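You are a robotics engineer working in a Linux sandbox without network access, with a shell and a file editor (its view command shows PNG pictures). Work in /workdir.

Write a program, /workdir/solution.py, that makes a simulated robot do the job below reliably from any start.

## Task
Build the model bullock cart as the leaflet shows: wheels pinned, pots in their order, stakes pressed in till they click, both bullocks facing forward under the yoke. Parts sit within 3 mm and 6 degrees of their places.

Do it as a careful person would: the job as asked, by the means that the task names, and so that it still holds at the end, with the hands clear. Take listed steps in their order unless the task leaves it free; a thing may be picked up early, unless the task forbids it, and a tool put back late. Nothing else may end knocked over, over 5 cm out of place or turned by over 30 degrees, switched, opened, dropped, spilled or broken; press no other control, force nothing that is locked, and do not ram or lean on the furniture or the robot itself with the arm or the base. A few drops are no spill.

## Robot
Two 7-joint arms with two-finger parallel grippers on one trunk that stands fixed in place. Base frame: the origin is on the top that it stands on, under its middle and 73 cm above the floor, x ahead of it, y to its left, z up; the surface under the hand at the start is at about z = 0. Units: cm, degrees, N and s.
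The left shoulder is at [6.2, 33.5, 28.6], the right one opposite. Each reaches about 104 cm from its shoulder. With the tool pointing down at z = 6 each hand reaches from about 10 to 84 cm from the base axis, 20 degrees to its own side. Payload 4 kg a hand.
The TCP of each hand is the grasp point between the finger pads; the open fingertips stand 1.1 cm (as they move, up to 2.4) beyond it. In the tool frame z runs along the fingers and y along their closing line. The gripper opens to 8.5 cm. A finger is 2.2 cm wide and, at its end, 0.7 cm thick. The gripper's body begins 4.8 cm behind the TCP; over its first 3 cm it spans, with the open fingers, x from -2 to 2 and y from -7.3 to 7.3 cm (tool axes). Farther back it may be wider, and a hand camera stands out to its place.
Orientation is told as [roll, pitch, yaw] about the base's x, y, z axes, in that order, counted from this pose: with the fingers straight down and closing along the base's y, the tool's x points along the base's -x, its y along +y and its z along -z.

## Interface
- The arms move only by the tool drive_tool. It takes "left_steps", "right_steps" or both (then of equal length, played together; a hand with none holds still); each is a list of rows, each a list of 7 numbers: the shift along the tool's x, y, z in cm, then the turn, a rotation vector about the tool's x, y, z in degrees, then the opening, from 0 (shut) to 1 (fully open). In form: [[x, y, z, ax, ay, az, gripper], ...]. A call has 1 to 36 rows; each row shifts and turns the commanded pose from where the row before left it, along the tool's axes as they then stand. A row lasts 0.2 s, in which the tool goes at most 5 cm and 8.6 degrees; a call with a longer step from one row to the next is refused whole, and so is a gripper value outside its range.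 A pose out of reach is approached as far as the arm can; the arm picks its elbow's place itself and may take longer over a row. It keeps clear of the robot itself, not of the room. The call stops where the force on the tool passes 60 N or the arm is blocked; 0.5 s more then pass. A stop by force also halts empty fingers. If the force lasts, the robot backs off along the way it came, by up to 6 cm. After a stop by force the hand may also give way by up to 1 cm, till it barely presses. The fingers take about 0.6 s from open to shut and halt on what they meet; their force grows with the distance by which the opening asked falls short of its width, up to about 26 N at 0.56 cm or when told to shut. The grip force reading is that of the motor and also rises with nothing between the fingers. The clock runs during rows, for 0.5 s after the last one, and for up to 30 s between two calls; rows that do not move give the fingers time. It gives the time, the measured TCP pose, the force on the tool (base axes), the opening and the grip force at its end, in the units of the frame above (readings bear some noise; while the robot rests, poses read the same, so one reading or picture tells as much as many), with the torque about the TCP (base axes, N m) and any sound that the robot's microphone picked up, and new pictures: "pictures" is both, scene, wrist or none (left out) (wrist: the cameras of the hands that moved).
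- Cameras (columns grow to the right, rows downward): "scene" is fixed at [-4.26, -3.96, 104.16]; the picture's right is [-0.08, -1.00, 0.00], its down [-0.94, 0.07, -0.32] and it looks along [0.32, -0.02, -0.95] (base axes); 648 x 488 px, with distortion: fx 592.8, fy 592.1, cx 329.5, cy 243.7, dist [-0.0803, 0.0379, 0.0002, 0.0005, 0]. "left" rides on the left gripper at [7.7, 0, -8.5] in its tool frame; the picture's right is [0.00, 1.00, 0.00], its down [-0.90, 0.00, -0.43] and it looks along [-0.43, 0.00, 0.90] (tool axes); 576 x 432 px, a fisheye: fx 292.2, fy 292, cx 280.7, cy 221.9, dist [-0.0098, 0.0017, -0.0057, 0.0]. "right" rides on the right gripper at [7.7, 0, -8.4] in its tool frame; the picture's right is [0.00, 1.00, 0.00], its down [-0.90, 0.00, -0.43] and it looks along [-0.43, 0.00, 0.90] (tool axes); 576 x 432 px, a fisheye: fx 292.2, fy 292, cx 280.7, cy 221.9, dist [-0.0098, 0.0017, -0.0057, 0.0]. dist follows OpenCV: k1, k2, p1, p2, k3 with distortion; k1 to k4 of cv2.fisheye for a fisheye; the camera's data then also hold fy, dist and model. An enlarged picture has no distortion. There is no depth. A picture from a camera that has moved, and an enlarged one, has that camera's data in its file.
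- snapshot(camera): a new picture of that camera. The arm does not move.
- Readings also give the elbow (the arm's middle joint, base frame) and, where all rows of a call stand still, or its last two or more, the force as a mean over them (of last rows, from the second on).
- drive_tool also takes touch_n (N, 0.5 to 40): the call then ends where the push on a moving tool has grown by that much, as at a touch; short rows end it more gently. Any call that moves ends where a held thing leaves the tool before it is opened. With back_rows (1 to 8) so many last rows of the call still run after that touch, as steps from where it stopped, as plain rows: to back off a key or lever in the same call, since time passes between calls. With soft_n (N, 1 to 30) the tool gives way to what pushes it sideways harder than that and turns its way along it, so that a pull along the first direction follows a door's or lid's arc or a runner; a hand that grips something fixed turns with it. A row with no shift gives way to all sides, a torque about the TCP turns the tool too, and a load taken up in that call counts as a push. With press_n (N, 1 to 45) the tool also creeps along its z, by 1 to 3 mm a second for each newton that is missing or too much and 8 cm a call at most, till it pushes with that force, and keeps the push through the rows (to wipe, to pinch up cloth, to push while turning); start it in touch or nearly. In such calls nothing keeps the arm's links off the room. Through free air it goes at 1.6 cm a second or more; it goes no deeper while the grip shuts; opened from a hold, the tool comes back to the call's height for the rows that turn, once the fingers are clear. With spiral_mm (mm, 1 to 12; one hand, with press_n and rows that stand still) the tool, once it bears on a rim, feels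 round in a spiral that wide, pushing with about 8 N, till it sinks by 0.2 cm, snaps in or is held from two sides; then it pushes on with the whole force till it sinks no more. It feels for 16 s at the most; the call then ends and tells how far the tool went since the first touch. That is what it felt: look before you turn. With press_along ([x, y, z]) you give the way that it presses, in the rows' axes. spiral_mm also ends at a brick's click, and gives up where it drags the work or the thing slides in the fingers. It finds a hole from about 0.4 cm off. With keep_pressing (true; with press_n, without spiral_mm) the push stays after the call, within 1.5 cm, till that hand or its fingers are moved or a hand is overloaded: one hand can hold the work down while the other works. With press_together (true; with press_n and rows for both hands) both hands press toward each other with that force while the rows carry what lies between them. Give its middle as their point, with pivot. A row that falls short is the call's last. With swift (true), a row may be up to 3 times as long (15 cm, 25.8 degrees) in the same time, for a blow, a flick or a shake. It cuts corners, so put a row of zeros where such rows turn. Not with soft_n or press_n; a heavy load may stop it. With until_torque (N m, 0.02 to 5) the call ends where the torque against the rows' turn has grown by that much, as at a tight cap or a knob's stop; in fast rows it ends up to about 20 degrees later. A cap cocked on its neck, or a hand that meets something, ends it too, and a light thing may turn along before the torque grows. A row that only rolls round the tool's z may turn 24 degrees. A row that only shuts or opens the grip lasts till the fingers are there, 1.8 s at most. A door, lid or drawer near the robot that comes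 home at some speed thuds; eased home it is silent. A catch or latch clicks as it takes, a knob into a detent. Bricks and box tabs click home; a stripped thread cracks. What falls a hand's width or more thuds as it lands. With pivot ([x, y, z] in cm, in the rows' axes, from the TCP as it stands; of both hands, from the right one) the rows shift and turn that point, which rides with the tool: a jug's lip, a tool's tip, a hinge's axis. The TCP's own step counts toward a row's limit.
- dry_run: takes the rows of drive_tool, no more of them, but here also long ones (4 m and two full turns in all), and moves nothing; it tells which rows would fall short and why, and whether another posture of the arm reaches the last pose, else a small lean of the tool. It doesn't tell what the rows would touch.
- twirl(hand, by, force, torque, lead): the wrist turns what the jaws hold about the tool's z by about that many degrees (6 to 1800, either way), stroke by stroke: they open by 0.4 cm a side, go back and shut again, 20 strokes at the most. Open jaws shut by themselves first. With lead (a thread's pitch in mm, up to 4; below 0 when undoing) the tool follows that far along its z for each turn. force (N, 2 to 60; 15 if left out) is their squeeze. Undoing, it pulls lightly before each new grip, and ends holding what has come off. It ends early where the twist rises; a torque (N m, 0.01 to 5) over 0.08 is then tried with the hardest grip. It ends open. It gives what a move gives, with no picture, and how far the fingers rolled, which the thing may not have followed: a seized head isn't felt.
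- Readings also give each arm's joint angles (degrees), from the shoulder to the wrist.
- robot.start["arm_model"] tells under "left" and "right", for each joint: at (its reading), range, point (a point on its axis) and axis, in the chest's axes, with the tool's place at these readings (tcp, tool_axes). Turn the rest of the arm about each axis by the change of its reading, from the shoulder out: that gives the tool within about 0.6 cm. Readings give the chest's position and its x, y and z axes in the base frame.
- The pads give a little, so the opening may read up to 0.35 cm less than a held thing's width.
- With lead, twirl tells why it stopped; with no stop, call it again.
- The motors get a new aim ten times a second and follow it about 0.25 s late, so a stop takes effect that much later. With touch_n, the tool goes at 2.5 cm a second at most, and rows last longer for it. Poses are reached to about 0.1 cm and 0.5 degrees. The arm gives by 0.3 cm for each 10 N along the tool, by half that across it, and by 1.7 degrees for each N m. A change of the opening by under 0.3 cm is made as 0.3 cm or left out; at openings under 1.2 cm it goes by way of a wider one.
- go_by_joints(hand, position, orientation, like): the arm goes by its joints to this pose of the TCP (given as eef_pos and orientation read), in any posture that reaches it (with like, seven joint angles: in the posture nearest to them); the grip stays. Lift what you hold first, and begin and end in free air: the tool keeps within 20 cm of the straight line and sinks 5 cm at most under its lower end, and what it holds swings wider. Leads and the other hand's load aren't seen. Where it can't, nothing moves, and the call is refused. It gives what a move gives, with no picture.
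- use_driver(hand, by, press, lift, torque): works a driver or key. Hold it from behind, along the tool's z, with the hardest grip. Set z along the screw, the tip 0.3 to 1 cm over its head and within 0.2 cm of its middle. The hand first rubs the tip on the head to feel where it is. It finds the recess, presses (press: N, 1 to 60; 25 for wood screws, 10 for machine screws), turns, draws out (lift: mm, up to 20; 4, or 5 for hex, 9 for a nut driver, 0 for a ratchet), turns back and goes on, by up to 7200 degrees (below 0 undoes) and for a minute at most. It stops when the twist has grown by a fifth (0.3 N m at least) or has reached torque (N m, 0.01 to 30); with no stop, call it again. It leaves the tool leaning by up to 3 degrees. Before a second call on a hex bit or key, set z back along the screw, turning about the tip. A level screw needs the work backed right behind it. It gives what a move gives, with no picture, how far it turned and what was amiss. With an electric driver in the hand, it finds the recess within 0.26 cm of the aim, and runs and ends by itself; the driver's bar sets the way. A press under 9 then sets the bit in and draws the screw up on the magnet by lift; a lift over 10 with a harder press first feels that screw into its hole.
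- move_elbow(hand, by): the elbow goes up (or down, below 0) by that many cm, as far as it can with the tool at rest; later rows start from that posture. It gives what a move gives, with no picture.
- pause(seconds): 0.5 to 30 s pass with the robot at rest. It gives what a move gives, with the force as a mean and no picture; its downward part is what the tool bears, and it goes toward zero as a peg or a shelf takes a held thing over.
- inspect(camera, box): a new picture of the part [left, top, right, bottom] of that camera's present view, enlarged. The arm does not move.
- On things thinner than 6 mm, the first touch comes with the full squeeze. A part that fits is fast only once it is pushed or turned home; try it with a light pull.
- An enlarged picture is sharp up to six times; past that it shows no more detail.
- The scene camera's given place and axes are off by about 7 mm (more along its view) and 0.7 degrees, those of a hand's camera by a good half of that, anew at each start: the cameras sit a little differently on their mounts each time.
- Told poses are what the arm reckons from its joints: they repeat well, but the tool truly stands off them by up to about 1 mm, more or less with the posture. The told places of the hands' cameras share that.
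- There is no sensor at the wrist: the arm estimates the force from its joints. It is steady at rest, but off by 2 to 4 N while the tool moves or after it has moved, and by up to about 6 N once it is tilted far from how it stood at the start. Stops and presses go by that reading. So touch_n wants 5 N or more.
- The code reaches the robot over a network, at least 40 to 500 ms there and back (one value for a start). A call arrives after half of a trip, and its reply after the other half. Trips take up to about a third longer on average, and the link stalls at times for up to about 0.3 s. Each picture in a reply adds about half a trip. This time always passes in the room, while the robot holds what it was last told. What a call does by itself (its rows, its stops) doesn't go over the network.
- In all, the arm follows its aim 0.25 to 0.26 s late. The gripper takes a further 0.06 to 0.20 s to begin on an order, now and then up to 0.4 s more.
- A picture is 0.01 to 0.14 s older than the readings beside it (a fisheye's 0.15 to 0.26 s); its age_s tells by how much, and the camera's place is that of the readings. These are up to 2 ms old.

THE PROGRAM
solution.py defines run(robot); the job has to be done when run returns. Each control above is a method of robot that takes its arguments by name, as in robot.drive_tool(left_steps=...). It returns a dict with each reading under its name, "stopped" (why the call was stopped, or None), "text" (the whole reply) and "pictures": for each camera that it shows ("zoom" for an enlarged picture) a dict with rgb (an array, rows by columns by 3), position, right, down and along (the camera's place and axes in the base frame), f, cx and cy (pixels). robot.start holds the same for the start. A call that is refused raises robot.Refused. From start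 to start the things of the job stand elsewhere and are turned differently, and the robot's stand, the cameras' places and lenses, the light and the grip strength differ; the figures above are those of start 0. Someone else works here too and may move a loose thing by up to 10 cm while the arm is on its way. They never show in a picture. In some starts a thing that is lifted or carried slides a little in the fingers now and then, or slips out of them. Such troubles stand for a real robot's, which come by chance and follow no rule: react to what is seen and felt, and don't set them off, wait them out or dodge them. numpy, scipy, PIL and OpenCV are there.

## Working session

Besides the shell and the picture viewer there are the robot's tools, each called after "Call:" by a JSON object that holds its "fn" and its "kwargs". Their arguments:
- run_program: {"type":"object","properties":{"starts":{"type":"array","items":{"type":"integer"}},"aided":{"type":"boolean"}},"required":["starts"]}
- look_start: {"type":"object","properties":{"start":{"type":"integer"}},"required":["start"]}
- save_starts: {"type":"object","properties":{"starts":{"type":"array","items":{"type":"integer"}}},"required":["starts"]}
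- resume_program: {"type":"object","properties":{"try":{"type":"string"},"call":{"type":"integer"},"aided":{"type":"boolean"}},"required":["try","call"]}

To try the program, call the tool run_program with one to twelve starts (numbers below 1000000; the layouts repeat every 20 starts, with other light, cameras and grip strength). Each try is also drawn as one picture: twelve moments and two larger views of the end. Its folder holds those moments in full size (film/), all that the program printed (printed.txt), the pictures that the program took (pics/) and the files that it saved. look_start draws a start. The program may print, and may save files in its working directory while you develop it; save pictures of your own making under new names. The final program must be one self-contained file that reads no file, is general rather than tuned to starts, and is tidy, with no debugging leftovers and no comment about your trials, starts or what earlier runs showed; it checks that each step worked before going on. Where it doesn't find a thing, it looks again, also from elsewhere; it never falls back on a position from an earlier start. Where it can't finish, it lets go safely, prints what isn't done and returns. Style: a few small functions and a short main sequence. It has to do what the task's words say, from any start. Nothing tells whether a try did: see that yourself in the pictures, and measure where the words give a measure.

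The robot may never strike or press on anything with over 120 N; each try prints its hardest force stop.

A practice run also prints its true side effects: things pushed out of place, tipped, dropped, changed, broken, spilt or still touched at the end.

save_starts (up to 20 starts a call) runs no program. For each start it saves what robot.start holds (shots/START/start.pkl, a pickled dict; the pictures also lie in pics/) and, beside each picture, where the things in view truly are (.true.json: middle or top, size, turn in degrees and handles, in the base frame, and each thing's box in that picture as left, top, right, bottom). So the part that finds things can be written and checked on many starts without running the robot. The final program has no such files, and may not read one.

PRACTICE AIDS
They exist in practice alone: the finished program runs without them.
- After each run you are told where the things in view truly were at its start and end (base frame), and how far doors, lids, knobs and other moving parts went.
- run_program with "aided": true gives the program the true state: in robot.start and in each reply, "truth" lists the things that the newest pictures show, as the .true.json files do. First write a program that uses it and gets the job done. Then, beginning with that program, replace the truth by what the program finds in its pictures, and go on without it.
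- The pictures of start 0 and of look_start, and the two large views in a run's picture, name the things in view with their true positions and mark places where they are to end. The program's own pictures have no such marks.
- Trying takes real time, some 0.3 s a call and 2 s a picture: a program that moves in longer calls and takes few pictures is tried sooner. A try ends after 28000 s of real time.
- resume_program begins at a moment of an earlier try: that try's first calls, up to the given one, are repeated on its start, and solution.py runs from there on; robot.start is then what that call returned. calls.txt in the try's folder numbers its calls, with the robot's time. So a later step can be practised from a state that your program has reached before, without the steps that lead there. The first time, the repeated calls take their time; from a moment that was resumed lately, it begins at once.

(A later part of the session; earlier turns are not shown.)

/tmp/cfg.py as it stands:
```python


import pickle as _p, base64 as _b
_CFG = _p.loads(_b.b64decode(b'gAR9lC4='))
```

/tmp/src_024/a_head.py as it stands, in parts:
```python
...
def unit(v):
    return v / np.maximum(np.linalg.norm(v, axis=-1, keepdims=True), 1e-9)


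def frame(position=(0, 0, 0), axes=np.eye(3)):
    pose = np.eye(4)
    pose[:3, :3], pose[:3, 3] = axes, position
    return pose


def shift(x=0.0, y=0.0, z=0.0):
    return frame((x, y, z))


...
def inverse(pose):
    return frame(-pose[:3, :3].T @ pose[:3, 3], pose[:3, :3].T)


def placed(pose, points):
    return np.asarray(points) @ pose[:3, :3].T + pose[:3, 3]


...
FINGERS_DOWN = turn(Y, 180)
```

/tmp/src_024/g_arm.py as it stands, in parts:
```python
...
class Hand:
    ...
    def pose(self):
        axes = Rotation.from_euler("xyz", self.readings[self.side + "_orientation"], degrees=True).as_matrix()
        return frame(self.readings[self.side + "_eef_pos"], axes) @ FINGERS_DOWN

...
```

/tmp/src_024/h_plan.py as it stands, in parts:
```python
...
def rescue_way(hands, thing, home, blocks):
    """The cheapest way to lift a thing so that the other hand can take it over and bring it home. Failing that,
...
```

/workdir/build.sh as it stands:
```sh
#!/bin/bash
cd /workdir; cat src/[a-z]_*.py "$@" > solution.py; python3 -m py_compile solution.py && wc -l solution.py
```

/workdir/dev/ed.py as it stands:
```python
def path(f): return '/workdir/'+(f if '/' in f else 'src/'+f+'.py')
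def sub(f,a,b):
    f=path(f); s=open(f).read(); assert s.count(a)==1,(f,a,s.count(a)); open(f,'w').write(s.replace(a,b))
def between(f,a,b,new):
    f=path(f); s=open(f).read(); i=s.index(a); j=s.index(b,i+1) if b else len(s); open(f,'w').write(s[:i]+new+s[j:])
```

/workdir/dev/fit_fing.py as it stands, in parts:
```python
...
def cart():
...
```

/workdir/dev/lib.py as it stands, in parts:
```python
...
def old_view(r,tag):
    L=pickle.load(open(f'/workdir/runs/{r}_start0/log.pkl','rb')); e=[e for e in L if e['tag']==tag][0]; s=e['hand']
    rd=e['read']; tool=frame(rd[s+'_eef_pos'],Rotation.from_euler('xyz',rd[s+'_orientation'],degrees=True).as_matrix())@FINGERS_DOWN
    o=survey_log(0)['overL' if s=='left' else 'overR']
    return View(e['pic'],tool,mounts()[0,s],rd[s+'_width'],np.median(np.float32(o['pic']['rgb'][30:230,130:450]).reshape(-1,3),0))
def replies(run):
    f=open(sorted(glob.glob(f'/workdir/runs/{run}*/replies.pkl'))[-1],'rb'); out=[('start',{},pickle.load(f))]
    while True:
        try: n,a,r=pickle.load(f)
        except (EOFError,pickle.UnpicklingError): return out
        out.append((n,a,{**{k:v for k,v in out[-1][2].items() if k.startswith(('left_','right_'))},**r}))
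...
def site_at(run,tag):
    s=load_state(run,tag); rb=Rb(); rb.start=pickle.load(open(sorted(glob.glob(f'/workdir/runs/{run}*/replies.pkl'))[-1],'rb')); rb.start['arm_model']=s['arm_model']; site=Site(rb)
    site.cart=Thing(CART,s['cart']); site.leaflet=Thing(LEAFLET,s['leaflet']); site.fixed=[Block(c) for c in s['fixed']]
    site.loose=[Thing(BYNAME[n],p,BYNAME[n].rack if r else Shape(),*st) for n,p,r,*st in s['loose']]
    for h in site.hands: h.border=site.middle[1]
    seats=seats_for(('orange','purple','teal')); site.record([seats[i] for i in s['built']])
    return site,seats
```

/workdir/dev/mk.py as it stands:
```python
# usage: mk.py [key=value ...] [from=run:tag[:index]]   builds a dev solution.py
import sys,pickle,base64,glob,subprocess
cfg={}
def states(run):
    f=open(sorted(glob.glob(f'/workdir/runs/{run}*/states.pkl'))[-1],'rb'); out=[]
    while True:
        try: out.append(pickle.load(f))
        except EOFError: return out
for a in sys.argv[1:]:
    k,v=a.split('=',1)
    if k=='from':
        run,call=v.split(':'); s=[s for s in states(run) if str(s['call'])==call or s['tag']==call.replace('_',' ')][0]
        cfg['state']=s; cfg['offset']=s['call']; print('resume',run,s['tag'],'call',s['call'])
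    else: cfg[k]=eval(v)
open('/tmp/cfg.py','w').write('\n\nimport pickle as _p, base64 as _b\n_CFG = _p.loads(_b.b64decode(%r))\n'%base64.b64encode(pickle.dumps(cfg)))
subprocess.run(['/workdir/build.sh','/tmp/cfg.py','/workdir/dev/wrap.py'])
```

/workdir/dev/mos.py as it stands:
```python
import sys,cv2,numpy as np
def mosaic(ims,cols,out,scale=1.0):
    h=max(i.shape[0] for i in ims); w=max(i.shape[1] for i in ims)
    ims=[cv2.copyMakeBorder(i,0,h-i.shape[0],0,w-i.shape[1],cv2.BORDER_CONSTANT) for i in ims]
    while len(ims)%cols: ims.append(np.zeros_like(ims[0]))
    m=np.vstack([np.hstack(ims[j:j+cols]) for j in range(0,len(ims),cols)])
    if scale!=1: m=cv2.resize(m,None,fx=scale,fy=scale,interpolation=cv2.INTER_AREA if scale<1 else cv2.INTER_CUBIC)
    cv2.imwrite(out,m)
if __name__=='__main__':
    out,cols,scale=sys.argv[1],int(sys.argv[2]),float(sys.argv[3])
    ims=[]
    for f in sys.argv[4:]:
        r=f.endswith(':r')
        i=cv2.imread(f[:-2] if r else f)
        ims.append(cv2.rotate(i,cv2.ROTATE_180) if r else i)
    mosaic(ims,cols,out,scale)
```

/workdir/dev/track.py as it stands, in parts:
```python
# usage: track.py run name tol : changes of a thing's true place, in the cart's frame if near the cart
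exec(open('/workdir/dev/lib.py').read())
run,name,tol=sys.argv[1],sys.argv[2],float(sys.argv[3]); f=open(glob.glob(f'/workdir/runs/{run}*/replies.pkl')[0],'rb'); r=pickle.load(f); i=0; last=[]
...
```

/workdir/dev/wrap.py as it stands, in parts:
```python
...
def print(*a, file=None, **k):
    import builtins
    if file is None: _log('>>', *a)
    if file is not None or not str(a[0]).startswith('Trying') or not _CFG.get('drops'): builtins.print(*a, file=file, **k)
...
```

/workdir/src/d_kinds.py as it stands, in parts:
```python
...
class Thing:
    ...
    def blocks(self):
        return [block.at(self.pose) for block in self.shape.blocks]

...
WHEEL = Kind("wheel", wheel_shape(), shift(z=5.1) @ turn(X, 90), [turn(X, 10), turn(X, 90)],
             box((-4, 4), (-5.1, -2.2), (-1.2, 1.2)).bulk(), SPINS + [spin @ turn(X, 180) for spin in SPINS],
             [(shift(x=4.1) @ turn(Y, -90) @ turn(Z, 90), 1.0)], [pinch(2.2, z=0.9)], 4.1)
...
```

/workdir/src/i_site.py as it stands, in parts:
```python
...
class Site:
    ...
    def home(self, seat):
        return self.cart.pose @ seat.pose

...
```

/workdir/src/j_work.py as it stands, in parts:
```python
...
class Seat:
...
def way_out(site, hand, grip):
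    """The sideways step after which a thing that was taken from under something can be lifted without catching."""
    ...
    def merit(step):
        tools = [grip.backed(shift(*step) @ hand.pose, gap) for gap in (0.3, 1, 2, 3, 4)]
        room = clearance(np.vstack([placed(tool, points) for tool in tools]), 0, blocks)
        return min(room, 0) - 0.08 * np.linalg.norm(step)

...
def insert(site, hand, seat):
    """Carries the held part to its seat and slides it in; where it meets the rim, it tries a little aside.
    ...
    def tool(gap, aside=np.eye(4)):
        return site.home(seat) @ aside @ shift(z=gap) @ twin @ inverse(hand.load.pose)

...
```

```bash
cd /workdir; grep -n "trouble\|== fill\|== free\|find wheel\|rescue_way\|direct_way" runs/027_start72/log.txt | head -40
```

```text
83:== fill 0 wheel [ 0.  -5.7  6.3] call 65
84:  direct_way 0.00 l w1.00 0.1s
98:!! trouble 0 the wheel slipped from the left hand's grip call 74 ['fetch', 'move', 'follow', 'order']
100:== free call 74
149:== fill 0 wheel [ 0.  -5.7  6.3] call 104
165:  find wheel got [([38.3, 13.1, 2.8], [0.03, -0.2, 0.98], np.int64(3))] marks [0.67, 0.67, 0.67, 0.67, 0.67, 0.67, 0.67, 0.67] 11.2s
179:  find wheel got [([38.3, 13.1, 2.8], [0.0, -0.17, 0.99], np.int64(6))] marks [0.68, 0.68, 0.68, 0.68, 0.68, 0.68, 0.68, 0.68] 14.9s
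180:  direct_way none 0.8s
182:  rescue_way 0.46 l w2.20 2.2s
196:!! trouble 0 the wheel slipped from the left hand's grip call 141 ['fetch', 'move', 'follow', 'order']
198:== free call 141
245:== fill 0 wheel [ 0.  -5.7  6.3] call 169
260:  find wheel got [([38.5, 13.0, 2.8], [-0.0, -0.17, 0.98], np.int64(3))] marks [0.57, 0.57, 0.57, 0.57, 0.57, 0.57, 0.57, 0.57] 8.8s
261:  direct_way none 0.9s
263:  rescue_way 0.47 l w2.20 2.5s
301:!! trouble 0 the fingers met something beside the wheel call 205 ['fetch', 'pass_over', 'grasp', 'close_in']
303:== free call 205
360:== fill 0 wheel [ 0.  -5.7  6.3] call 241
374:  find wheel got [([12.1, -11.3, 1.0], [-0.0, -0.0, 1.0], np.int64(3))] marks [0.57, 0.56, 0.56, 0.56, 0.56, 0.56, 0.56, 0.56] 7.8s
375:  direct_way none 0.9s
377:  rescue_way 0.33 l w2.20 2.2s
460:== fill 1 wheel [0.  5.7 6.3] call 300
461:  direct_way 0.48 l w1.00 0.1s
513:== fill 2 linchpin [ 0.   -7.65  6.9 ] call 328
514:  direct_way 1.29 l w1.19 6.2s
515:  direct_way 1.33 l w1.19 5.5s
605:== fill 3 linchpin [0.   7.65 6.9 ] call 384
606:  direct_way 1.16 l w1.19 5.8s
668:== fill 4 orange pot [-4.6  0.   7.7] call 418
669:  direct_way 0.00 r w2.50 0.2s
716:== fill 5 purple pot [0.  0.  7.7] call 443
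717:  direct_way 0.00 r w2.50 0.2s
762:== fill 6 teal pot [4.6 0.  7.7] call 466
763:  direct_way 0.00 r w2.50 0.2s
808:== fill 7 stake [-6.  -3.2  8.5] call 489
809:  direct_way 0.00 l w1.19 0.0s
864:== fill 8 stake [ 0.  -3.2  8.5] call 522
865:  direct_way 0.27 l w1.19 0.1s
922:== fill 9 stake [ 6.  -3.2  8.5] call 557
923:  direct_way 0.10 l w1.19 0.1s
```

```bash
cd /workdir; cat > /tmp/t.py <<'EOF'
exec(open('/workdir/dev/lib.py').read())
site,seats=site_at('027_start72',104)
R=replies('027_start72')
w=[t for t in R[135][2]['truth'] if 'wheel' in t['name']]; print(w)
z=unit(np.array([0,-0.17,0.99])); x=unit(np.cross(Y,z)); thing=Thing(WHEEL,frame((38.3,13.1,2.8),np.array([x,np.cross(z,x),z]).T),stray=True)
print(placed(inverse(site.cart.pose),thing.pose[:3,3]))
way=rescue_way(site.hands,thing,site.home(seats[0]),site.blocks())
hand=way.hand; tool=thing.pose@way.grip.pose
hand.readings[hand.side+'_eef_pos']=tool[:3,3]; hand.readings[hand.side+'_orientation']=Rotation.from_matrix((tool@FINGERS_DOWN)[:3,:3]).as_euler('xyz',degrees=True); hand.readings[hand.side+'_width']=2.2
hand.load=Thing(WHEEL,inverse(way.grip.pose))
t=time.time(); s=way_out(site,hand,way.grip); print(s,inverse(site.cart.pose)[:3,:3]@s,time.time()-t, tool[:3,2])
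EOF
python3 /tmp/t.py
```

```text
[{'name': 'cart wheel', 'centre': [24.0, 18.5, 5.1], 'size': [9.0, 2.2, 9.0], 'yaw': 0.0, 'tilt': 0, 'foot_top_z': [0.6, 9.6]}, {'name': 'cart wheel', 'centre': [38.3, 13.1, 2.8], 'size': [9.0, 2.2, 9.0], 'yaw': 6.0, 'tilt': 99, 'foot_top_z': [1.0, 4.6]}]
[-9.96  4.13  2.78]
[0. 0. 0.] [0. 0. 0.] 0.48472094535827637 [-0.13 -0.06 -0.99]
```

```bash
cd /workdir; grep -n "def cart_shape" -A28 src/c_parts.py; head -20 src/c_parts.py; sed -n 183,197p runs/027_start72/log.txt; sed -n 264,302p runs/027_start72/log.txt | cut -c1-200
```

```text
13:def cart_shape():
14-    axle = [(0, -8.7), (0.4, -8.7), (0.6, -8.4), (0.6, 8.4), (0.4, 8.7), (0, 8.7)]
15-    pieces = [box((-7.95, 24.95), (-7.45, 7.45), (0.08, BOARD_Z - 0.05), weight=0.3, spacing=0.6),
16-              box((-7.5, 7.5), (-4, 4), (7.1, DECK_Z)),
17-              box((-0.9, 0.9), (-4.5, 4.5), (5.4, 7.1)).bulk(),
18-              box((-1.0, 1.0), (-2.5, 2.5), (BOARD_Z, 5.4)).bulk(),
19-              lathe(axle, "plain", [(0, 5)], weight=0.5, spacing=0.3).at(shift(z=AXLE_Z) @ turn(X, 90)),
20-              box((7.5, 17.5), (-0.48, 0.48), (7.2, POLE_Z)),
21-              box((17.5, 19.08), (-0.98, 0.98), (7.2, POLE_Z)),
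22-              peg(YOKE_X, 0, POLE_Z, 9.7, 0.3)]
23-    pieces += [hole(x, 0, DECK_Z, 1.33) for x in WELL_XS]
24-    for side in SIDES:
25-        pieces += [hole(x, side * STAKE_Y, DECK_Z, 0.32, sides=16, weight=2) for x in STAKE_XS]
26-        pieces += [hole(0, side * PIN_Y, AXLE_Z + 0.575, 0.24, sides=16, weight=2)]
27-        pieces += [peg(BULLOCK_X + x, side * BULLOCK_Y, BOARD_Z, 2.6, 0.275, weight=2) for x in (-1.2, 1.2)]
28-    return together(pieces)
29-
30-
31-def wheel_shape():
32-    rim = [(3.6, -0.495), (4.4, -0.495), (4.49, -0.4), (4.49, 0.4), (4.4, 0.495), (3.6, 0.495), (3.6, -0.495)]
33-    hub = [(0.65, -1.1), (1.1, -1.1), (1.1, 1.1), (0.65, 1.1), (0.65, -1.1)]
34-    felloe = box((3.65, 4.35), (-1.1, 1.1), (-0.52, 0.52)).bulk()
35-    spokes = Shape(blocks=[column(3.6, -0.25, 0.25)])
36-    return together([lathe(rim, "red", sides=48, spacing=0.3), lathe(hub, "yellow", [(1, 2)]), spokes]
37-                    + [felloe.at(turn(Z, angle)) for angle in range(0, 360, 30)])
38-
39-
40-def pin_shape():
41-    profile = [(0, -1.6), (0.1, -1.6), (0.2, -1.33), (0.2, 0), (0.52, 0), (0.595, 0.08), (0.595, 1.05), (0.47, 1.2),


# ---------------------------------------------------------------- the model's parts
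# The cart's frame lies on the table under the middle of the deck: x forward, y to its left.
# Each part's frame is set so that the part goes home along its own -z.

TRAY_Z, BOARD_Z, AXLE_Z, POLE_Z, DECK_Z = 0.6, 1.5, 6.3, 8.1, 8.5
WELL_XS, STAKE_XS, STAKE_Y, PIN_Y, WHEEL_Y = (-4.6, 0, 4.6), (-6, 0, 6), 3.2, 7.65, 5.7
BULLOCK_X, BULLOCK_Y, YOKE_X = 14.1, 3.8, 18.3
SIDES = (-1, 1)


def cart_shape():
    axle = [(0, -8.7), (0.4, -8.7), (0.6, -8.4), (0.6, 8.4), (0.4, 8.7), (0, 8.7)]
    pieces = [box((-7.95, 24.95), (-7.45, 7.45), (0.08, BOARD_Z - 0.05), weight=0.3, spacing=0.6),
              box((-7.5, 7.5), (-4, 4), (7.1, DECK_Z)),
              box((-0.9, 0.9), (-4.5, 4.5), (5.4, 7.1)).bulk(),
              box((-1.0, 1.0), (-2.5, 2.5), (BOARD_Z, 5.4)).bulk(),
              lathe(axle, "plain", [(0, 5)], weight=0.5, spacing=0.3).at(shift(z=AXLE_Z) @ turn(X, 90)),
              box((7.5, 17.5), (-0.48, 0.48), (7.2, POLE_Z)),
   #133 l 1r  [38.34 16.22 18.01] [ -0.1  -0.1 -89.9] F [1.6 1.6 0.4] w 3.56 
   #134 l 5r  [39.23 13.34 13.11] [  -4.8   -6.4 -119.4] F [0.4 0.2 0.9] w 3.56 
   #135 l 1r  [39.27 13.41 10.68] [  -4.9   -6.9 -118.7] F [-0.2 -0.7  1.3] w 3.56 
   #136 snapshot left 
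  fit wheel mark 0.70 at [38.36 13.04  2.77] step [ 0.03 -0.06 -0.   -0.24 -0.21 -0.04]
  fit wheel mark 0.70 at [38.36 13.04  2.77] step [ 0.03 -0.06 -0.   -0.24 -0.23 -0.04]
   #137 l 2r  [38.94 13.18  7.7 ] [  -4.4   -6.6 -119.3] F [ 1.  -1.4  0.2] w 3.56 
   #138 l 5r {'touch_n': 9} [38.56 13.01  5.8 ] [  -4.6   -7.1 -119.3] F [ 1.4 -1.7  1.4] w 3.56 
   #139 snapshot left 
  fit wheel mark 0.69 at [38.35 13.12  2.77] step [-0.01  0.07 -0.   -0.19  0.28  0.05]
  fit wheel mark 0.69 at [38.35 13.12  2.77] step [-0.01  0.07 -0.   -0.2   0.25  0.04]
   #140 l 1r  [38.57 13.01  5.82] [  -4.6   -7.1 -119.3] F [ 1.4 -1.7  1.7] w 2.2 
   #141 l 4r  [39.14 13.3   9.74] [  -4.6   -7.1 -119.3] F [ 0.1  0.5 -1.1] w 0.0 stopped in row 4 (left hand): the held thing left the tool; 
!! trouble 0 the wheel slipped from the left hand's grip call 141 ['fetch', 'move', 'follow', 'order']
>> Trying again: the wheel slipped from the left hand's grip.
   #184 r 1r  [39.16  8.26 24.61] [ -0.4  20.  -90.2] F [ 0.3 -1.3 -0.5] w 8.53 
   #185 r 24r  [ 28.82 -43.83  44.87] [ -0.1   0.3 179.8] F [2.2 1.3 0.3] w 8.53 
   #186 l 1r  [28.89 32.23 45.06] [  0.    0.1 179.9] F [ 1.2  1.2 -0.7] w 3.49 
   #187 l 18r  [40.   12.83 13.2 ] [  -8.2   -8.5 -140.2] F [ 1.5 -0.2  0.9] w 3.49 
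   #188 l 1r  [39.91 12.74 10.66] [  -7.6   -8.5 -140.8] F [ 1.9 -0.5  1.2] w 3.49 
   #189 snapshot left 
  fit wheel mark 0.67 at [38.55 12.96  2.77] step [ 0.03 -0.05 -0.   -0.33  0.3   0.05]
  fit wheel mark 0.68 at [38.55 12.96  2.77] step [ 0.03 -0.05 -0.   -0.33  0.3   0.05]
   #190 l 2r  [39.41 12.78  7.63] [  -8.    -9.  -140.2] F [ 1.1 -0.3  0. ] w 3.49 
   #191 l 4r {'touch_n': 9} [39.03 12.76  5.71] [  -7.6   -9.  -140.8] F [ 0.1 -0.5  0.2] w 3.49 
   #192 snapshot left 
  fit wheel mark 0.49 at [38.57 12.97  2.77] step [ 0.02  0.   -0.   -0.19  0.05  0.01]
  fit wheel mark 0.50 at [38.57 12.96  2.77] step [ 0.02 -0.   -0.   -0.22 -0.   -0.  ]
   #193 l 1r  [39.03 12.75  5.74] [  -7.5   -8.9 -140.8] F [ 0.2 -0.7  0.4] w 2.2 
   #194 l 4r  [39.82 12.77  9.6 ] [  -7.6   -8.9 -140.8] F [ 1.3  0.4 -0.1] w 2.2 
   #195 inspect left 
  fit wheel mark 0.29 at [0.22 0.02 3.01] step [-0.    0.02  0.   -0.11 -0.04  0.03]
  fit wheel mark 0.46 at [0.17 0.03 3.09] step [-0.05  0.03  0.08 -0.26 -1.03  0.07]
  fit wheel mark 0.46 at [0.17 0.03 3.09] step [-0.1   0.03 -0.21 -0.26 -1.04  0.07]
  fit wheel mark 0.47 at [0.17 0.03 3.09] step [-0.15  0.03 -0.5  -0.25 -1.06  0.07]
  handover 2.81 r w1.00 [26.  0. 28.] 0.3s
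   #196 l 2r  [39.84 12.8  14.67] [  -7.5   -8.9 -140.8] F [ 1.1 -0.7 -0.7] w 2.16 
   #197 l 30r  [25.32  1.87 30.33] [  0.4  38.  110.3] F [ 0.2 -0.5 -2.2] w 2.16 
   #198 l 1r  [25.3   1.94 30.31] [ -0.1  38.1 110.1] F [ 0.6 -0.2 -2.4] w 2.16 
   #199 inspect left 
  fit wheel mark 0.03 at [0.39 0.04 3.09] step [ 0.22  0.02  0.   -0.01 -0.01  0.  ]
  fit wheel mark 0.03 at [0.35 0.02 2.98] step [ 0.18 -0.01 -0.11  0.    8.91 -0.04]
  fit wheel mark 0.05 at [0.05 0.02 3.09] step [ 0.06 -0.01 -0.24  0.22 11.15 -0.11]
  fit wheel mark 0.04 at [-0.13  0.03  3.35] step [ 0.07  0.   -0.21  0.04 10.25 -0.06]
   #200 r 1r  [ 28.85 -43.8   44.88] [  0.    0.2 179.9] F [1.5 1.2 0.4] w 2.3 
   #201 r 19r  [27.59 -4.37 44.45] [ -26.9    0.1 -160. ] F [ 1.9 -1.2  0.2] w 2.3 
   #202 r 3r  [27.69 -4.47 37.43] [ -27.1   -0.1 -159.9] F [ 0.7 -1.6  0.3] w 2.3 
   #203 snapshot right 
  fit wheel mark 0.10 at [26.03  0.05 27.83] step [ 0.06 -0.05 -0.1   0.41  0.48 -0.62]
  fit wheel mark 0.12 at [26.01  0.08 27.84] step [ 0.04 -0.03 -0.09  2.71  0.26  1.36]
   #204 r 2r  [27.3  -3.46 34.54] [ -29.4    0.7 -158.5] F [ 0.6 -0.1  1. ] w 2.3 
   #205 r 5r {'touch_n': 9} [27.19 -3.18 33.79] [ -29.6    0.9 -158.5] F [-0.3 -1.4  0.8] w 2.3 stopped in row 5 (right hand): the force on the tool changed
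!! trouble 0 the fingers met something beside the wheel call 205 ['fetch', 'pass_over', 'grasp', 'close_in']
>> Trying again: the fingers met something beside the wheel.
```

```bash
cd /workdir; cat > /tmp/e.py <<'EOF'
import sys; sys.path.insert(0,'/workdir/dev')
from ed import *
sub('j_work','''for gap in (0.3, 1, 2, 3, 4)]
''','''for gap in (0.3, 1, 2, 3, 4)]
        tools += [shift(z=z) @ tools[-1] for z in range(1, 8)]
''')
sub('j_work','return min(room, 0) - 0.08','return min(room, 0.2) - 0.08')
EOF
python3 /tmp/e.py; python3 /tmp/t.py
```

```text
[{'name': 'cart wheel', 'centre': [24.0, 18.5, 5.1], 'size': [9.0, 2.2, 9.0], 'yaw': 0.0, 'tilt': 0, 'foot_top_z': [0.6, 9.6]}, {'name': 'cart wheel', 'centre': [38.3, 13.1, 2.8], 'size': [9.0, 2.2, 9.0], 'yaw': 6.0, 'tilt': 99, 'foot_top_z': [1.0, 4.6]}]
[-9.96  4.13  2.78]
[1.73 1.   0.  ] [-1.15  1.64 -0.  ] 1.0249481201171875 [-0.13 -0.06 -0.99]
```

```bash
cd /workdir; python3 dev/mk.py only="[2,7,8,9]" drops="[2,7,8,9]" seed=5
```

```text
1862 solution.py
```

Call:
{"fn": "run_program", "kwargs": {"starts": [1,4,7,10,13,16], "aided": true}}

```text
start 1: the program ran to its end; ended at 1332 s after 661 calls; force stops 0; side effects: none; picture: runs/028_start1/film.png
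truly, at the start (base frame, cm): cart body middle [35.4, -4.0, 4.8], turned -83.0 degrees; cart wheel middle [23.8, 20.3, 5.1], turned 2.0 degrees; brass linchpin middle [28.4, 25.9, 2.2], turned 2.0 degrees; side rail middle [26.5, -42.3, 1.1], turned 3.0 degrees; toy bullock middle [24.6, -33.6, 5.1], turned 3.0 degrees; cart wheel middle [37.8, 20.7, 5.1], turned 2.0 degrees; brass linchpin middle [32.8, 26.0, 2.2], turned 2.0 degrees; side rail middle [26.2, -38.2, 1.1], turned 3.0 degrees; toy bullock middle [24.3, -28.4, 5.1], turned 3.0 degrees; orange pot middle [41.3, -28.4, 3.1], turned 3.0 degrees; purple pot middle [41.9, -40.7, 3.1], turned 3.0 degrees; teal pot middle [41.6, -34.5, 3.1], turned 3.0 degrees; red yoke middle [36.6, -32.3, 1.1], turned 3.0 degrees; yellow stake middle [19.5, 32.3, 3.5], turned 2.0 degrees; yellow stake middle [23.8, 32.5, 3.5], turned 2.0 degrees; yellow stake middle [28.2, 32.6, 3.5], turned 2.0 degrees
truly, at the end (base frame, cm): cart body middle [35.4, -4.0, 4.8], turned -83.0 degrees; cart wheel middle [21.6, 17.5, 5.1], turned 5.0 degrees; brass linchpin middle [25.9, 23.5, 2.2], turned 5.0 degrees; side rail middle [26.5, -42.3, 1.1], turned 3.0 degrees; toy bullock middle [24.6, -33.6, 5.1], turned 3.0 degrees; cart wheel middle [35.6, 18.8, 5.1], turned 5.0 degrees; brass linchpin middle [26.9, 3.6, 6.8], turned 164.0 degrees; side rail middle [26.2, -38.2, 1.1], turned 3.0 degrees; toy bullock middle [24.3, -28.4, 5.1], turned 3.0 degrees; orange pot middle [41.3, -28.4, 3.1], turned 3.0 degrees; purple pot middle [41.9, -40.7, 3.1], turned 3.0 degrees; teal pot middle [41.6, -34.5, 3.1], turned 3.0 degrees; red yoke middle [36.6, -32.3, 1.1], turned 3.0 degrees; yellow stake middle [33.9, 3.9, 8.9], turned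 -36.0 degrees; yellow stake middle [32.0, -1.9, 10.4], turned -29.0 degrees; yellow stake middle [25.3, 30.1, 3.5], turned 5.0 degrees

start 4: the program ran to its end; ended at 1415 s after 697 calls; force stops 0; side effects: none; picture: runs/028_start4/film.png
truly, at the start (base frame, cm): cart body middle [36.1, -14.9, 4.8], turned -94.0 degrees; cart wheel middle [29.8, 9.2, 5.1], turned 5.0 degrees; brass linchpin middle [34.1, 15.1, 2.2], turned 5.0 degrees; side rail middle [31.7, -54.5, 1.1], turned 5.0 degrees; toy bullock middle [29.5, -45.9, 5.1], turned 5.0 degrees; cart wheel middle [43.7, 10.5, 5.1], turned 5.0 degrees; brass linchpin middle [38.4, 15.5, 2.2], turned 5.0 degrees; side rail middle [31.3, -50.3, 1.1], turned 5.0 degrees; toy bullock middle [29.1, -40.7, 5.1], turned 5.0 degrees; orange pot middle [46.0, -40.1, 3.1], turned 5.0 degrees; purple pot middle [47.1, -52.4, 3.1], turned 5.0 degrees; teal pot middle [46.6, -46.2, 3.1], turned 5.0 degrees; red yoke middle [41.5, -44.2, 1.1], turned 5.0 degrees; yellow stake middle [24.7, 20.9, 3.5], turned 5.0 degrees; yellow stake middle [29.0, 21.4, 3.5], turned 5.0 degrees; yellow stake middle [33.4, 21.8, 3.5], turned 5.0 degrees
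truly, at the end (base frame, cm): cart body middle [36.1, -14.9, 4.8], turned -94.0 degrees; cart wheel middle [28.5, 7.2, 5.2], turned 4.0 degrees; brass linchpin middle [32.9, 13.0, 2.2], turned 4.0 degrees; side rail middle [31.7, -54.5, 1.1], turned 5.0 degrees; toy bullock middle [29.5, -45.9, 5.1], turned 5.0 degrees; cart wheel middle [42.4, 8.1, 5.1], turned 5.0 degrees; brass linchpin middle [29.1, -5.9, 6.8], turned -46.0 degrees; side rail middle [31.3, -50.3, 1.1], turned 5.0 degrees; toy bullock middle [29.1, -40.7, 5.1], turned 5.0 degrees; orange pot middle [46.0, -40.1, 3.1], turned 5.0 degrees; purple pot middle [47.1, -52.4, 3.1], turned 5.0 degrees; teal pot middle [46.6, -46.2, 3.1], turned 5.0 degrees; red yoke middle [41.5, -44.2, 1.1], turned 5.0 degrees; yellow stake middle [33.9, -0.2, 10.4], turned 74.0 degrees; yellow stake middle [23.0, 14.5, 1.5], turned -116.0 degrees; yellow stake middle [36.9, 7.2, 1.2], turned 18.0 degrees

start 7: the program ran to its end; ended at 1080 s after 541 calls; force stops 0; side effects: none; picture: runs/028_start7/film.png
truly, at the start (base frame, cm): cart body middle [38.0, -13.1, 4.8], turned -90.0 degrees; cart wheel middle [27.6, 10.5, 5.1], turned -1.0 degrees; brass linchpin middle [32.5, 15.9, 2.2], turned -1.0 degrees; side rail middle [31.4, -54.5, 1.1], turned 7.0 degrees; toy bullock middle [29.0, -45.9, 5.1], turned 7.0 degrees; cart wheel middle [41.6, 10.2, 5.1], turned -1.0 degrees; brass linchpin middle [36.9, 15.8, 2.2], turned -1.0 degrees; side rail middle [30.9, -50.3, 1.1], turned 7.0 degrees; toy bullock middle [28.4, -40.7, 5.1], turned 7.0 degrees; orange pot middle [45.3, -39.6, 3.1], turned 7.0 degrees; purple pot middle [46.7, -51.9, 3.1], turned 7.0 degrees; teal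 pot middle [46.0, -45.7, 3.1], turned 7.0 degrees; red yoke middle [40.9, -43.8, 1.1], turned 7.0 degrees; yellow stake middle [23.8, 22.7, 3.5], turned -1.0 degrees; yellow stake middle [28.2, 22.7, 3.5], turned -1.0 degrees; yellow stake middle [32.6, 22.6, 3.5], turned -1.0 degrees
truly, at the end (base frame, cm): cart body middle [38.0, -13.1, 4.8], turned -90.0 degrees; cart wheel middle [27.6, 10.5, 5.1], turned -1.0 degrees; brass linchpin middle [30.4, -4.6, 6.8], turned -1.0 degrees; side rail middle [31.4, -54.5, 1.1], turned 7.0 degrees; toy bullock middle [29.0, -45.9, 5.1], turned 7.0 degrees; cart wheel middle [41.6, 10.2, 5.1], turned -1.0 degrees; brass linchpin middle [35.5, 4.2, 0.6], turned -86.0 degrees; side rail middle [30.9, -50.3, 1.1], turned 7.0 degrees; toy bullock middle [28.4, -40.7, 5.1], turned 7.0 degrees; orange pot middle [45.3, -39.6, 3.1], turned 7.0 degrees; purple pot middle [46.7, -51.9, 3.1], turned 7.0 degrees; teal pot middle [46.0, -45.7, 3.1], turned 7.0 degrees; red yoke middle [40.9, -43.8, 1.1], turned 7.0 degrees; yellow stake middle [23.8, 22.7, 3.5], turned -1.0 degrees; yellow stake middle [28.2, 22.7, 3.5], turned -1.0 degrees; yellow stake middle [34.8, -10.6, 10.4], turned -112.0 degrees

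start 10: the program ran to its end; ended at 1742 s after 873 calls; force stops 0; side effects: none; picture: runs/028_start10/film.png
truly, at the start (base frame, cm): cart body middle [37.5, -10.9, 4.8], turned -92.0 degrees; cart wheel middle [28.2, 15.3, 5.1], turned 0.0 degrees; brass linchpin middle [33.0, 20.8, 2.2], turned 0.0 degrees; side rail middle [30.5, -47.5, 1.1], turned 0.0 degrees; toy bullock middle [29.1, -38.7, 5.1], turned 0.0 degrees; cart wheel middle [42.2, 15.3, 5.1], turned 0.0 degrees; brass linchpin middle [37.4, 20.8, 2.2], turned 0.0 degrees; side rail middle [30.5, -43.3, 1.1], turned 0.0 degrees; toy bullock middle [29.1, -33.5, 5.1], turned 0.0 degrees; orange pot middle [46.1, -34.4, 3.1], turned 0.0 degrees; purple pot middle [46.0, -46.8, 3.1], turned 0.0 degrees; teal pot middle [46.0, -40.6, 3.1], turned 0.0 degrees; red yoke middle [41.1, -38.0, 1.1], turned 0.0 degrees; yellow stake middle [24.2, 27.5, 3.5], turned 0.0 degrees; yellow stake middle [28.6, 27.5, 3.5], turned 0.0 degrees; yellow stake middle [33.0, 27.5, 3.5], turned 0.0 degrees
truly, at the end (base frame, cm): cart body middle [37.6, -10.9, 4.8], turned -92.0 degrees; cart wheel middle [26.8, 13.3, 5.1], turned -2.0 degrees; brass linchpin middle [31.8, 18.6, 2.2], turned -2.0 degrees; side rail middle [30.5, -47.5, 1.1], turned 0.0 degrees; toy bullock middle [29.1, -38.7, 5.1], turned 0.0 degrees; cart wheel middle [40.8, 12.8, 5.1], turned -2.0 degrees; brass linchpin middle [30.2, -2.1, 6.8], turned -31.0 degrees; side rail middle [30.5, -43.3, 1.1], turned 0.0 degrees; toy bullock middle [29.1, -33.5, 5.1], turned 0.0 degrees; orange pot middle [46.1, -34.4, 3.1], turned 0.0 degrees; purple pot middle [46.0, -46.8, 3.1], turned 0.0 degrees; teal pot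 middle [46.0, -40.6, 3.1], turned 0.0 degrees; red yoke middle [41.1, -38.0, 1.1], turned 0.0 degrees; yellow stake middle [15.6, -9.2, 0.6], turned 121.0 degrees; yellow stake middle [34.7, -2.3, 10.4], turned 69.0 degrees; yellow stake middle [34.9, 3.7, 10.4], turned -79.0 degrees

start 13: the program ran to its end; ended at 959 s after 555 calls; force stops 0; side effects: none; picture: runs/028_start13/film.png
truly, at the start (base frame, cm): cart body middle [30.0, -14.1, 4.8], turned -93.0 degrees; cart wheel middle [23.0, 9.5, 5.1], turned 2.0 degrees; brass linchpin middle [27.6, 15.1, 2.2], turned 2.0 degrees; side rail middle [26.8, -51.0, 1.1], turned 1.0 degrees; toy bullock middle [25.2, -42.2, 5.1], turned 1.0 degrees; cart wheel middle [37.0, 10.0, 5.1], turned 2.0 degrees; brass linchpin middle [32.0, 15.3, 2.2], turned 2.0 degrees; side rail middle [26.8, -46.8, 1.1], turned 1.0 degrees; toy bullock middle [25.2, -37.0, 5.1], turned 1.0 degrees; orange pot middle [42.1, -37.6, 3.1], turned 1.0 degrees; purple pot middle [42.3, -50.0, 3.1], turned 1.0 degrees; teal pot middle [42.2, -43.8, 3.1], turned 1.0 degrees; red yoke middle [37.3, -41.3, 1.1], turned 1.0 degrees; yellow stake middle [18.5, 21.5, 3.5], turned 2.0 degrees; yellow stake middle [22.9, 21.7, 3.5], turned 2.0 degrees; yellow stake middle [27.3, 21.8, 3.5], turned 2.0 degrees
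truly, at the end (base frame, cm): cart body middle [30.0, -14.1, 4.8], turned -93.0 degrees; cart wheel middle [23.8, 11.5, 5.1], turned 4.0 degrees; brass linchpin middle [28.2, 17.3, 2.2], turned 4.0 degrees; side rail middle [26.8, -51.0, 1.1], turned 1.0 degrees; toy bullock middle [25.2, -42.2, 5.1], turned 1.0 degrees; cart wheel middle [37.8, 12.5, 5.1], turned 4.0 degrees; brass linchpin middle [22.8, -5.2, 6.8], turned 171.0 degrees; side rail middle [26.8, -46.8, 1.1], turned 1.0 degrees; toy bullock middle [25.2, -37.0, 5.1], turned 1.0 degrees; orange pot middle [42.1, -37.6, 3.1], turned 1.0 degrees; purple pot middle [42.3, -50.0, 3.1], turned 1.0 degrees; teal pot middle [42.2, -43.8, 3.1], turned 1.0 degrees; red yoke middle [37.3, -41.3, 1.1], turned 1.0 degrees; yellow stake middle [18.9, 23.3, 3.5], turned 4.0 degrees; yellow stake middle [26.9, -11.4, 10.4], turned -148.0 degrees; yellow stake middle [34.0, 19.6, 1.2], turned 95.0 degrees

start 16: the program ran to its end; ended at 1139 s after 622 calls; force stops 0; side effects: none; picture: runs/028_start16/film.png
truly, at the start (base frame, cm): cart body middle [38.3, -14.5, 4.8], turned -85.0 degrees; cart wheel middle [29.8, 9.8, 5.1], turned 0.0 degrees; brass linchpin middle [34.6, 15.3, 2.2], turned 0.0 degrees; side rail middle [31.2, -51.2, 1.1], turned -2.0 degrees; toy bullock middle [30.1, -42.3, 5.1], turned -2.0 degrees; cart wheel middle [43.8, 9.8, 5.1], turned 0.0 degrees; brass linchpin middle [39.0, 15.3, 2.2], turned 0.0 degrees; side rail middle [31.3, -47.0, 1.1], turned -2.0 degrees; toy bullock middle [30.3, -37.1, 5.1], turned -2.0 degrees; orange pot middle [47.2, -38.6, 3.1], turned -2.0 degrees; purple pot middle [46.7, -51.0, 3.1], turned -2.0 degrees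; teal pot middle [46.9, -44.8, 3.1], turned -2.0 degrees; red yoke middle [42.2, -42.1, 1.1], turned -2.0 degrees; yellow stake middle [25.8, 22.0, 3.5], turned 0.0 degrees; yellow stake middle [30.2, 22.0, 3.5], turned 0.0 degrees; yellow stake middle [34.6, 22.0, 3.5], turned 0.0 degrees
truly, at the end (base frame, cm): cart body middle [38.3, -14.5, 4.8], turned -85.0 degrees; cart wheel middle [29.8, 9.9, 5.1], turned 0.0 degrees; brass linchpin middle [34.5, 15.4, 2.2], turned 0.0 degrees; side rail middle [31.2, -51.2, 1.1], turned -2.0 degrees; toy bullock middle [30.1, -42.3, 5.1], turned -2.0 degrees; cart wheel middle [43.8, 10.0, 5.1], turned 0.0 degrees; brass linchpin middle [30.0, -6.8, 6.8], turned 30.0 degrees; side rail middle [31.3, -47.0, 1.1], turned -2.0 degrees; toy bullock middle [30.3, -37.1, 5.1], turned -2.0 degrees; orange pot middle [47.2, -38.6, 3.1], turned -2.0 degrees; purple pot middle [46.7, -51.0, 3.1], turned -2.0 degrees; teal pot middle [46.9, -44.8, 3.1], turned -2.0 degrees; red yoke middle [42.2, -42.1, 1.1], turned -2.0 degrees; yellow stake middle [25.7, 22.1, 3.5], turned 0.0 degrees; yellow stake middle [30.1, 22.1, 3.5], turned 0.0 degrees; yellow stake middle [34.9, -12.4, 10.4], turned -39.0 degrees
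```

```bash
cd /workdir; for s in 1 4 7 10 13 16; do echo "--- $s"; grep "trouble\|== fill\|test drop\|>> [NT][oh]\|SKIP" runs/028_start$s/log.txt | cut -c1-150; done; cat dev/track.py
```

```text
--- 1
== fill 2 linchpin [ 0.   -7.65  6.9 ] call 65
!! test drop 2 10 11
!! trouble 2 the linchpin slipped from the left hand's grip call 78 ['insert', 'approach', '_hover', 'open_to']
== fill 2 linchpin [ 0.   -7.65  6.9 ] call 106
== fill 7 stake [-6.  -3.2  8.5] call 178
!! test drop 7 11 12
!! trouble 7 the stake slipped from the left hand's grip call 191 ['insert', 'approach', '_hover', 'open_to']
== fill 7 stake [-6.  -3.2  8.5] call 219
!! trouble 7 the stake is not where it was call 258 ['fetch', 'grasp']
== fill 7 stake [-6.  -3.2  8.5] call 287
== fill 8 stake [ 0.  -3.2  8.5] call 354
!! test drop 8 0 14
!! trouble 8 the stake slipped from the left hand's grip call 367 ['insert', 'approach', '_hover', 'open_to']
== fill 8 stake [ 0.  -3.2  8.5] call 396
== fill 9 stake [ 6.  -3.2  8.5] call 447
!! trouble 9 the stake is not where it was call 451 ['fetch', 'grasp']
== fill 9 stake [ 6.  -3.2  8.5] call 479
!! test drop 9 19 22
!! trouble 9 the stake slipped from the left hand's grip call 521 ['insert', 'approach', '_hover', 'open_to']
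== fill 9 stake [ 6.  -3.2  8.5] call 548
--- 4
== fill 2 linchpin [ 0.   -7.65  6.9 ] call 66
!! test drop 2 0 11
!! trouble 2 the linchpin slipped from the left hand's grip call 79 ['insert', 'approach', '_hover', 'open_to']
== fill 2 linchpin [ 0.   -7.65  6.9 ] call 107
== fill 7 stake [-6.  -3.2  8.5] call 155
!! trouble 7 the stake is not where it was call 160 ['fetch', 'grasp']
== fill 7 stake [-6.  -3.2  8.5] call 190
!! test drop 7 0 12
!! trouble 7 the stake slipped from the left hand's grip call 229 ['insert', 'approach', '_hover', 'open_to']
== fill 7 stake [-6.  -3.2  8.5] call 257
== fill 8 stake [ 0.  -3.2  8.5] call 316
!! trouble 8 the stake is not where it was call 320 ['fetch', 'grasp']
== fill 8 stake [ 0.  -3.2  8.5] call 348
!! test drop 8 7 13
!! trouble 8 the stake slipped from the left hand's grip call 387 ['insert', 'approach', '_hover', 'open_to']
== fill 8 stake [ 0.  -3.2  8.5] call 415
== fill 9 stake [ 6.  -3.2  8.5] call 491
!! trouble 9 the stake is not where it was call 495 ['fetch', 'grasp']
== fill 9 stake [ 6.  -3.2  8.5] call 523
!! test drop 9 9 15
!! trouble 9 the stake slipped from the left hand's grip call 575 ['insert', 'approach', '_hover', 'open_to']
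== fill 9 stake [ 6.  -3.2  8.5] call 603
--- 7
== fill 2 linchpin [ 0.   -7.65  6.9 ] call 66
!! test drop 2 5 11
!! trouble 2 the linchpin slipped from the left hand's grip call 79 ['insert', 'approach', '_hover', 'open_to']
== fill 2 linchpin [ 0.   -7.65  6.9 ] call 107
== fill 7 stake [-6.  -3.2  8.5] call 180
!! test drop 7 3 12
!! trouble 7 the stake slipped from the left hand's grip call 193 ['insert', 'approach', '_hover', 'open_to']
== fill 7 stake [-6.  -3.2  8.5] call 222
== fill 8 stake [ 0.  -3.2  8.5] call 284
!! test drop 8 8 13
!! trouble 8 the stake slipped from the left hand's grip call 299 ['insert', 'approach', '_hover', 'open_to']
== fill 8 stake [ 0.  -3.2  8.5] call 327
== fill 9 stake [ 6.  -3.2  8.5] call 387
!! test drop 9 4 16
!! trouble 9 the stake slipped from the left hand's grip call 400 ['insert', 'approach', '_hover', 'open_to']
== fill 9 stake [ 6.  -3.2  8.5] call 428
--- 10
== fill 2 linchpin [ 0.   -7.65  6.9 ] call 66
!! test drop 2 0 12
!! trouble 2 the linchpin slipped from the left hand's grip call 79 ['insert', 'approach', '_hover', 'open_to']
== fill 2 linchpin [ 0.   -7.65  6.9 ] call 107
== fill 7 stake [-6.  -3.2  8.5] call 151
!! trouble 7 the stake is not where it was call 155 ['fetch', 'grasp']
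== fill 7 stake [-6.  -3.2  8.5] call 183
!! test drop 7 0 14
!! trouble 7 the stake slipped from the left hand's grip call 221 ['insert', 'approach', '_hover', 'open_to']
== fill 7 stake [-6.  -3.2  8.5] call 249
== fill 8 stake [ 0.  -3.2  8.5] call 344
!! trouble 8 the stake is not where it was call 348 ['fetch', 'grasp']
== fill 8 stake [ 0.  -3.2  8.5] call 376
!! test drop 8 12 14
!! trouble 8 the stake slipped from the left hand's grip call 487 ['insert', 'approach', '_hover', 'open_to']
== fill 8 stake [ 0.  -3.2  8.5] call 515
== fill 9 stake [ 6.  -3.2  8.5] call 650
!! trouble 9 the stake is not where it was call 654 ['fetch', 'grasp']
== fill 9 stake [ 6.  -3.2  8.5] call 682
!! test drop 9 15 16
!! trouble 9 the stake slipped from the left hand's grip call 708 ['insert', 'approach', '_hover', 'open_to']
== fill 9 stake [ 6.  -3.2  8.5] call 736
--- 13
== fill 2 linchpin [ 0.   -7.65  6.9 ] call 65
!! test drop 2 3 11
!! trouble 2 the linchpin slipped from the left hand's grip call 78 ['insert', 'approach', '_hover', 'open_to']
== fill 2 linchpin [ 0.   -7.65  6.9 ] call 106
== fill 7 stake [-6.  -3.2  8.5] call 168
!! test drop 7 7 12
!! trouble 7 the stake slipped from the left hand's grip call 183 ['insert', 'approach', '_hover', 'open_to']
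== fill 7 stake [-6.  -3.2  8.5] call 211
== fill 8 stake [ 0.  -3.2  8.5] call 275
!! test drop 8 0 14
!! trouble 8 the stake slipped from the left hand's grip call 290 ['insert', 'approach', '_hover', 'open_to']
== fill 8 stake [ 0.  -3.2  8.5] call 320
== fill 9 stake [ 6.  -3.2  8.5] call 368
!! trouble 9 the stake is not where it was call 372 ['fetch', 'grasp']
== fill 9 stake [ 6.  -3.2  8.5] call 400
!! test drop 9 7 22
!! trouble 9 the stake slipped from the left hand's grip call 426 ['insert', 'approach', '_hover', 'open_to']
== fill 9 stake [ 6.  -3.2  8.5] call 455
--- 16
== fill 2 linchpin [ 0.   -7.65  6.9 ] call 66
!! test drop 2 3 12
!! trouble 2 the linchpin slipped from the left hand's grip call 79 ['insert', 'approach', '_hover', 'open_to']
== fill 2 linchpin [ 0.   -7.65  6.9 ] call 107
== fill 7 stake [-6.  -3.2  8.5] call 211
!! test drop 7 10 13
!! trouble 7 the stake slipped from the left hand's grip call 227 ['insert', 'approach', '_hover', 'open_to']
== fill 7 stake [-6.  -3.2  8.5] call 255
== fill 8 stake [ 0.  -3.2  8.5] call 325
!! test drop 8 0 14
!! trouble 8 the stake slipped from the left hand's grip call 340 ['insert', 'approach', '_hover', 'open_to']
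== fill 8 stake [ 0.  -3.2  8.5] call 369
== fill 9 stake [ 6.  -3.2  8.5] call 432
!! test drop 9 10 16
!! trouble 9 the stake slipped from the left hand's grip call 445 ['insert', 'approach', '_hover', 'open_to']
== fill 9 stake [ 6.  -3.2  8.5] call 473
!! trouble 9 the jaws did not shut on the stake call 507 ['fetch', 'grasp', 'shut_on']
== fill 9 stake [ 6.  -3.2  8.5] call 535
# usage: track.py run name tol : changes of a thing's true place, in the cart's frame if near the cart
exec(open('/workdir/dev/lib.py').read())
run,name,tol=sys.argv[1],sys.argv[2],float(sys.argv[3]); f=open(glob.glob(f'/workdir/runs/{run}*/replies.pkl')[0],'rb'); r=pickle.load(f); i=0; last=[]
while True:
    now=[np.r_[t['centre'],t['yaw'],t.get('tilt',0)] for t in r.get('truth') or [] if name in t['name']]
    for c in now:
        if not any(np.linalg.norm(c[:3]-l[:3])<tol for l in last[-6:]): print(i,c); last.append(c)
    try: r=pickle.load(f)[2]; i+=1
    except EOFError: break
```

```bash
cd /workdir; for s in 1 4 10 13; do echo "--- $s"; python3 dev/track.py 028_start$s/ wheel 0.3 2>/dev/null | head -12;  python3 dev/track.py 028_start$s wheel 0.3 | head -12; done
```

```text
--- 1
0 [23.8 20.3  5.1  2.   0. ]
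0 [37.8 20.7  5.1  2.   0. ]
421 [22.4 19.1  5.1 -1.   0. ]
421 [36.4 19.   5.1  0.   0. ]
516 [21.9 19.2  5.1  1.   0. ]
516 [35.9 19.5  5.1  1.   0. ]
598 [21.7 17.6  5.1  5.   0. ]
598 [35.6 18.8  5.1  5.   0. ]
--- 4
0 [29.8  9.2  5.1  5.   0. ]
0 [43.7 10.5  5.1  5.   0. ]
128 [28.6  8.1  5.1  2.   0. ]
128 [42.6  8.7  5.1  3.   0. ]
224 [28.4  7.2  5.1  4.   0. ]
224 [42.4  8.1  5.1  4.   0. ]
--- 10
0 [28.2 15.3  5.1  0.   0. ]
0 [42.2 15.3  5.1  0.   0. ]
128 [27.  14.2  5.1 -4.   0. ]
128 [41.  13.3  5.1 -4.   0. ]
216 [26.9 13.4  5.1 -2.   0. ]
216 [40.9 12.8  5.1 -2.   0. ]
--- 13
0 [23.   9.5  5.1  2.   0. ]
0 [37.  10.   5.1  2.   0. ]
341 [23.7 10.6  5.1  6.   0. ]
341 [37.6 12.   5.1  6.   0. ]
421 [23.8 11.4  5.1  4.   0. ]
421 [37.8 12.5  5.1  4.   0. ]
```

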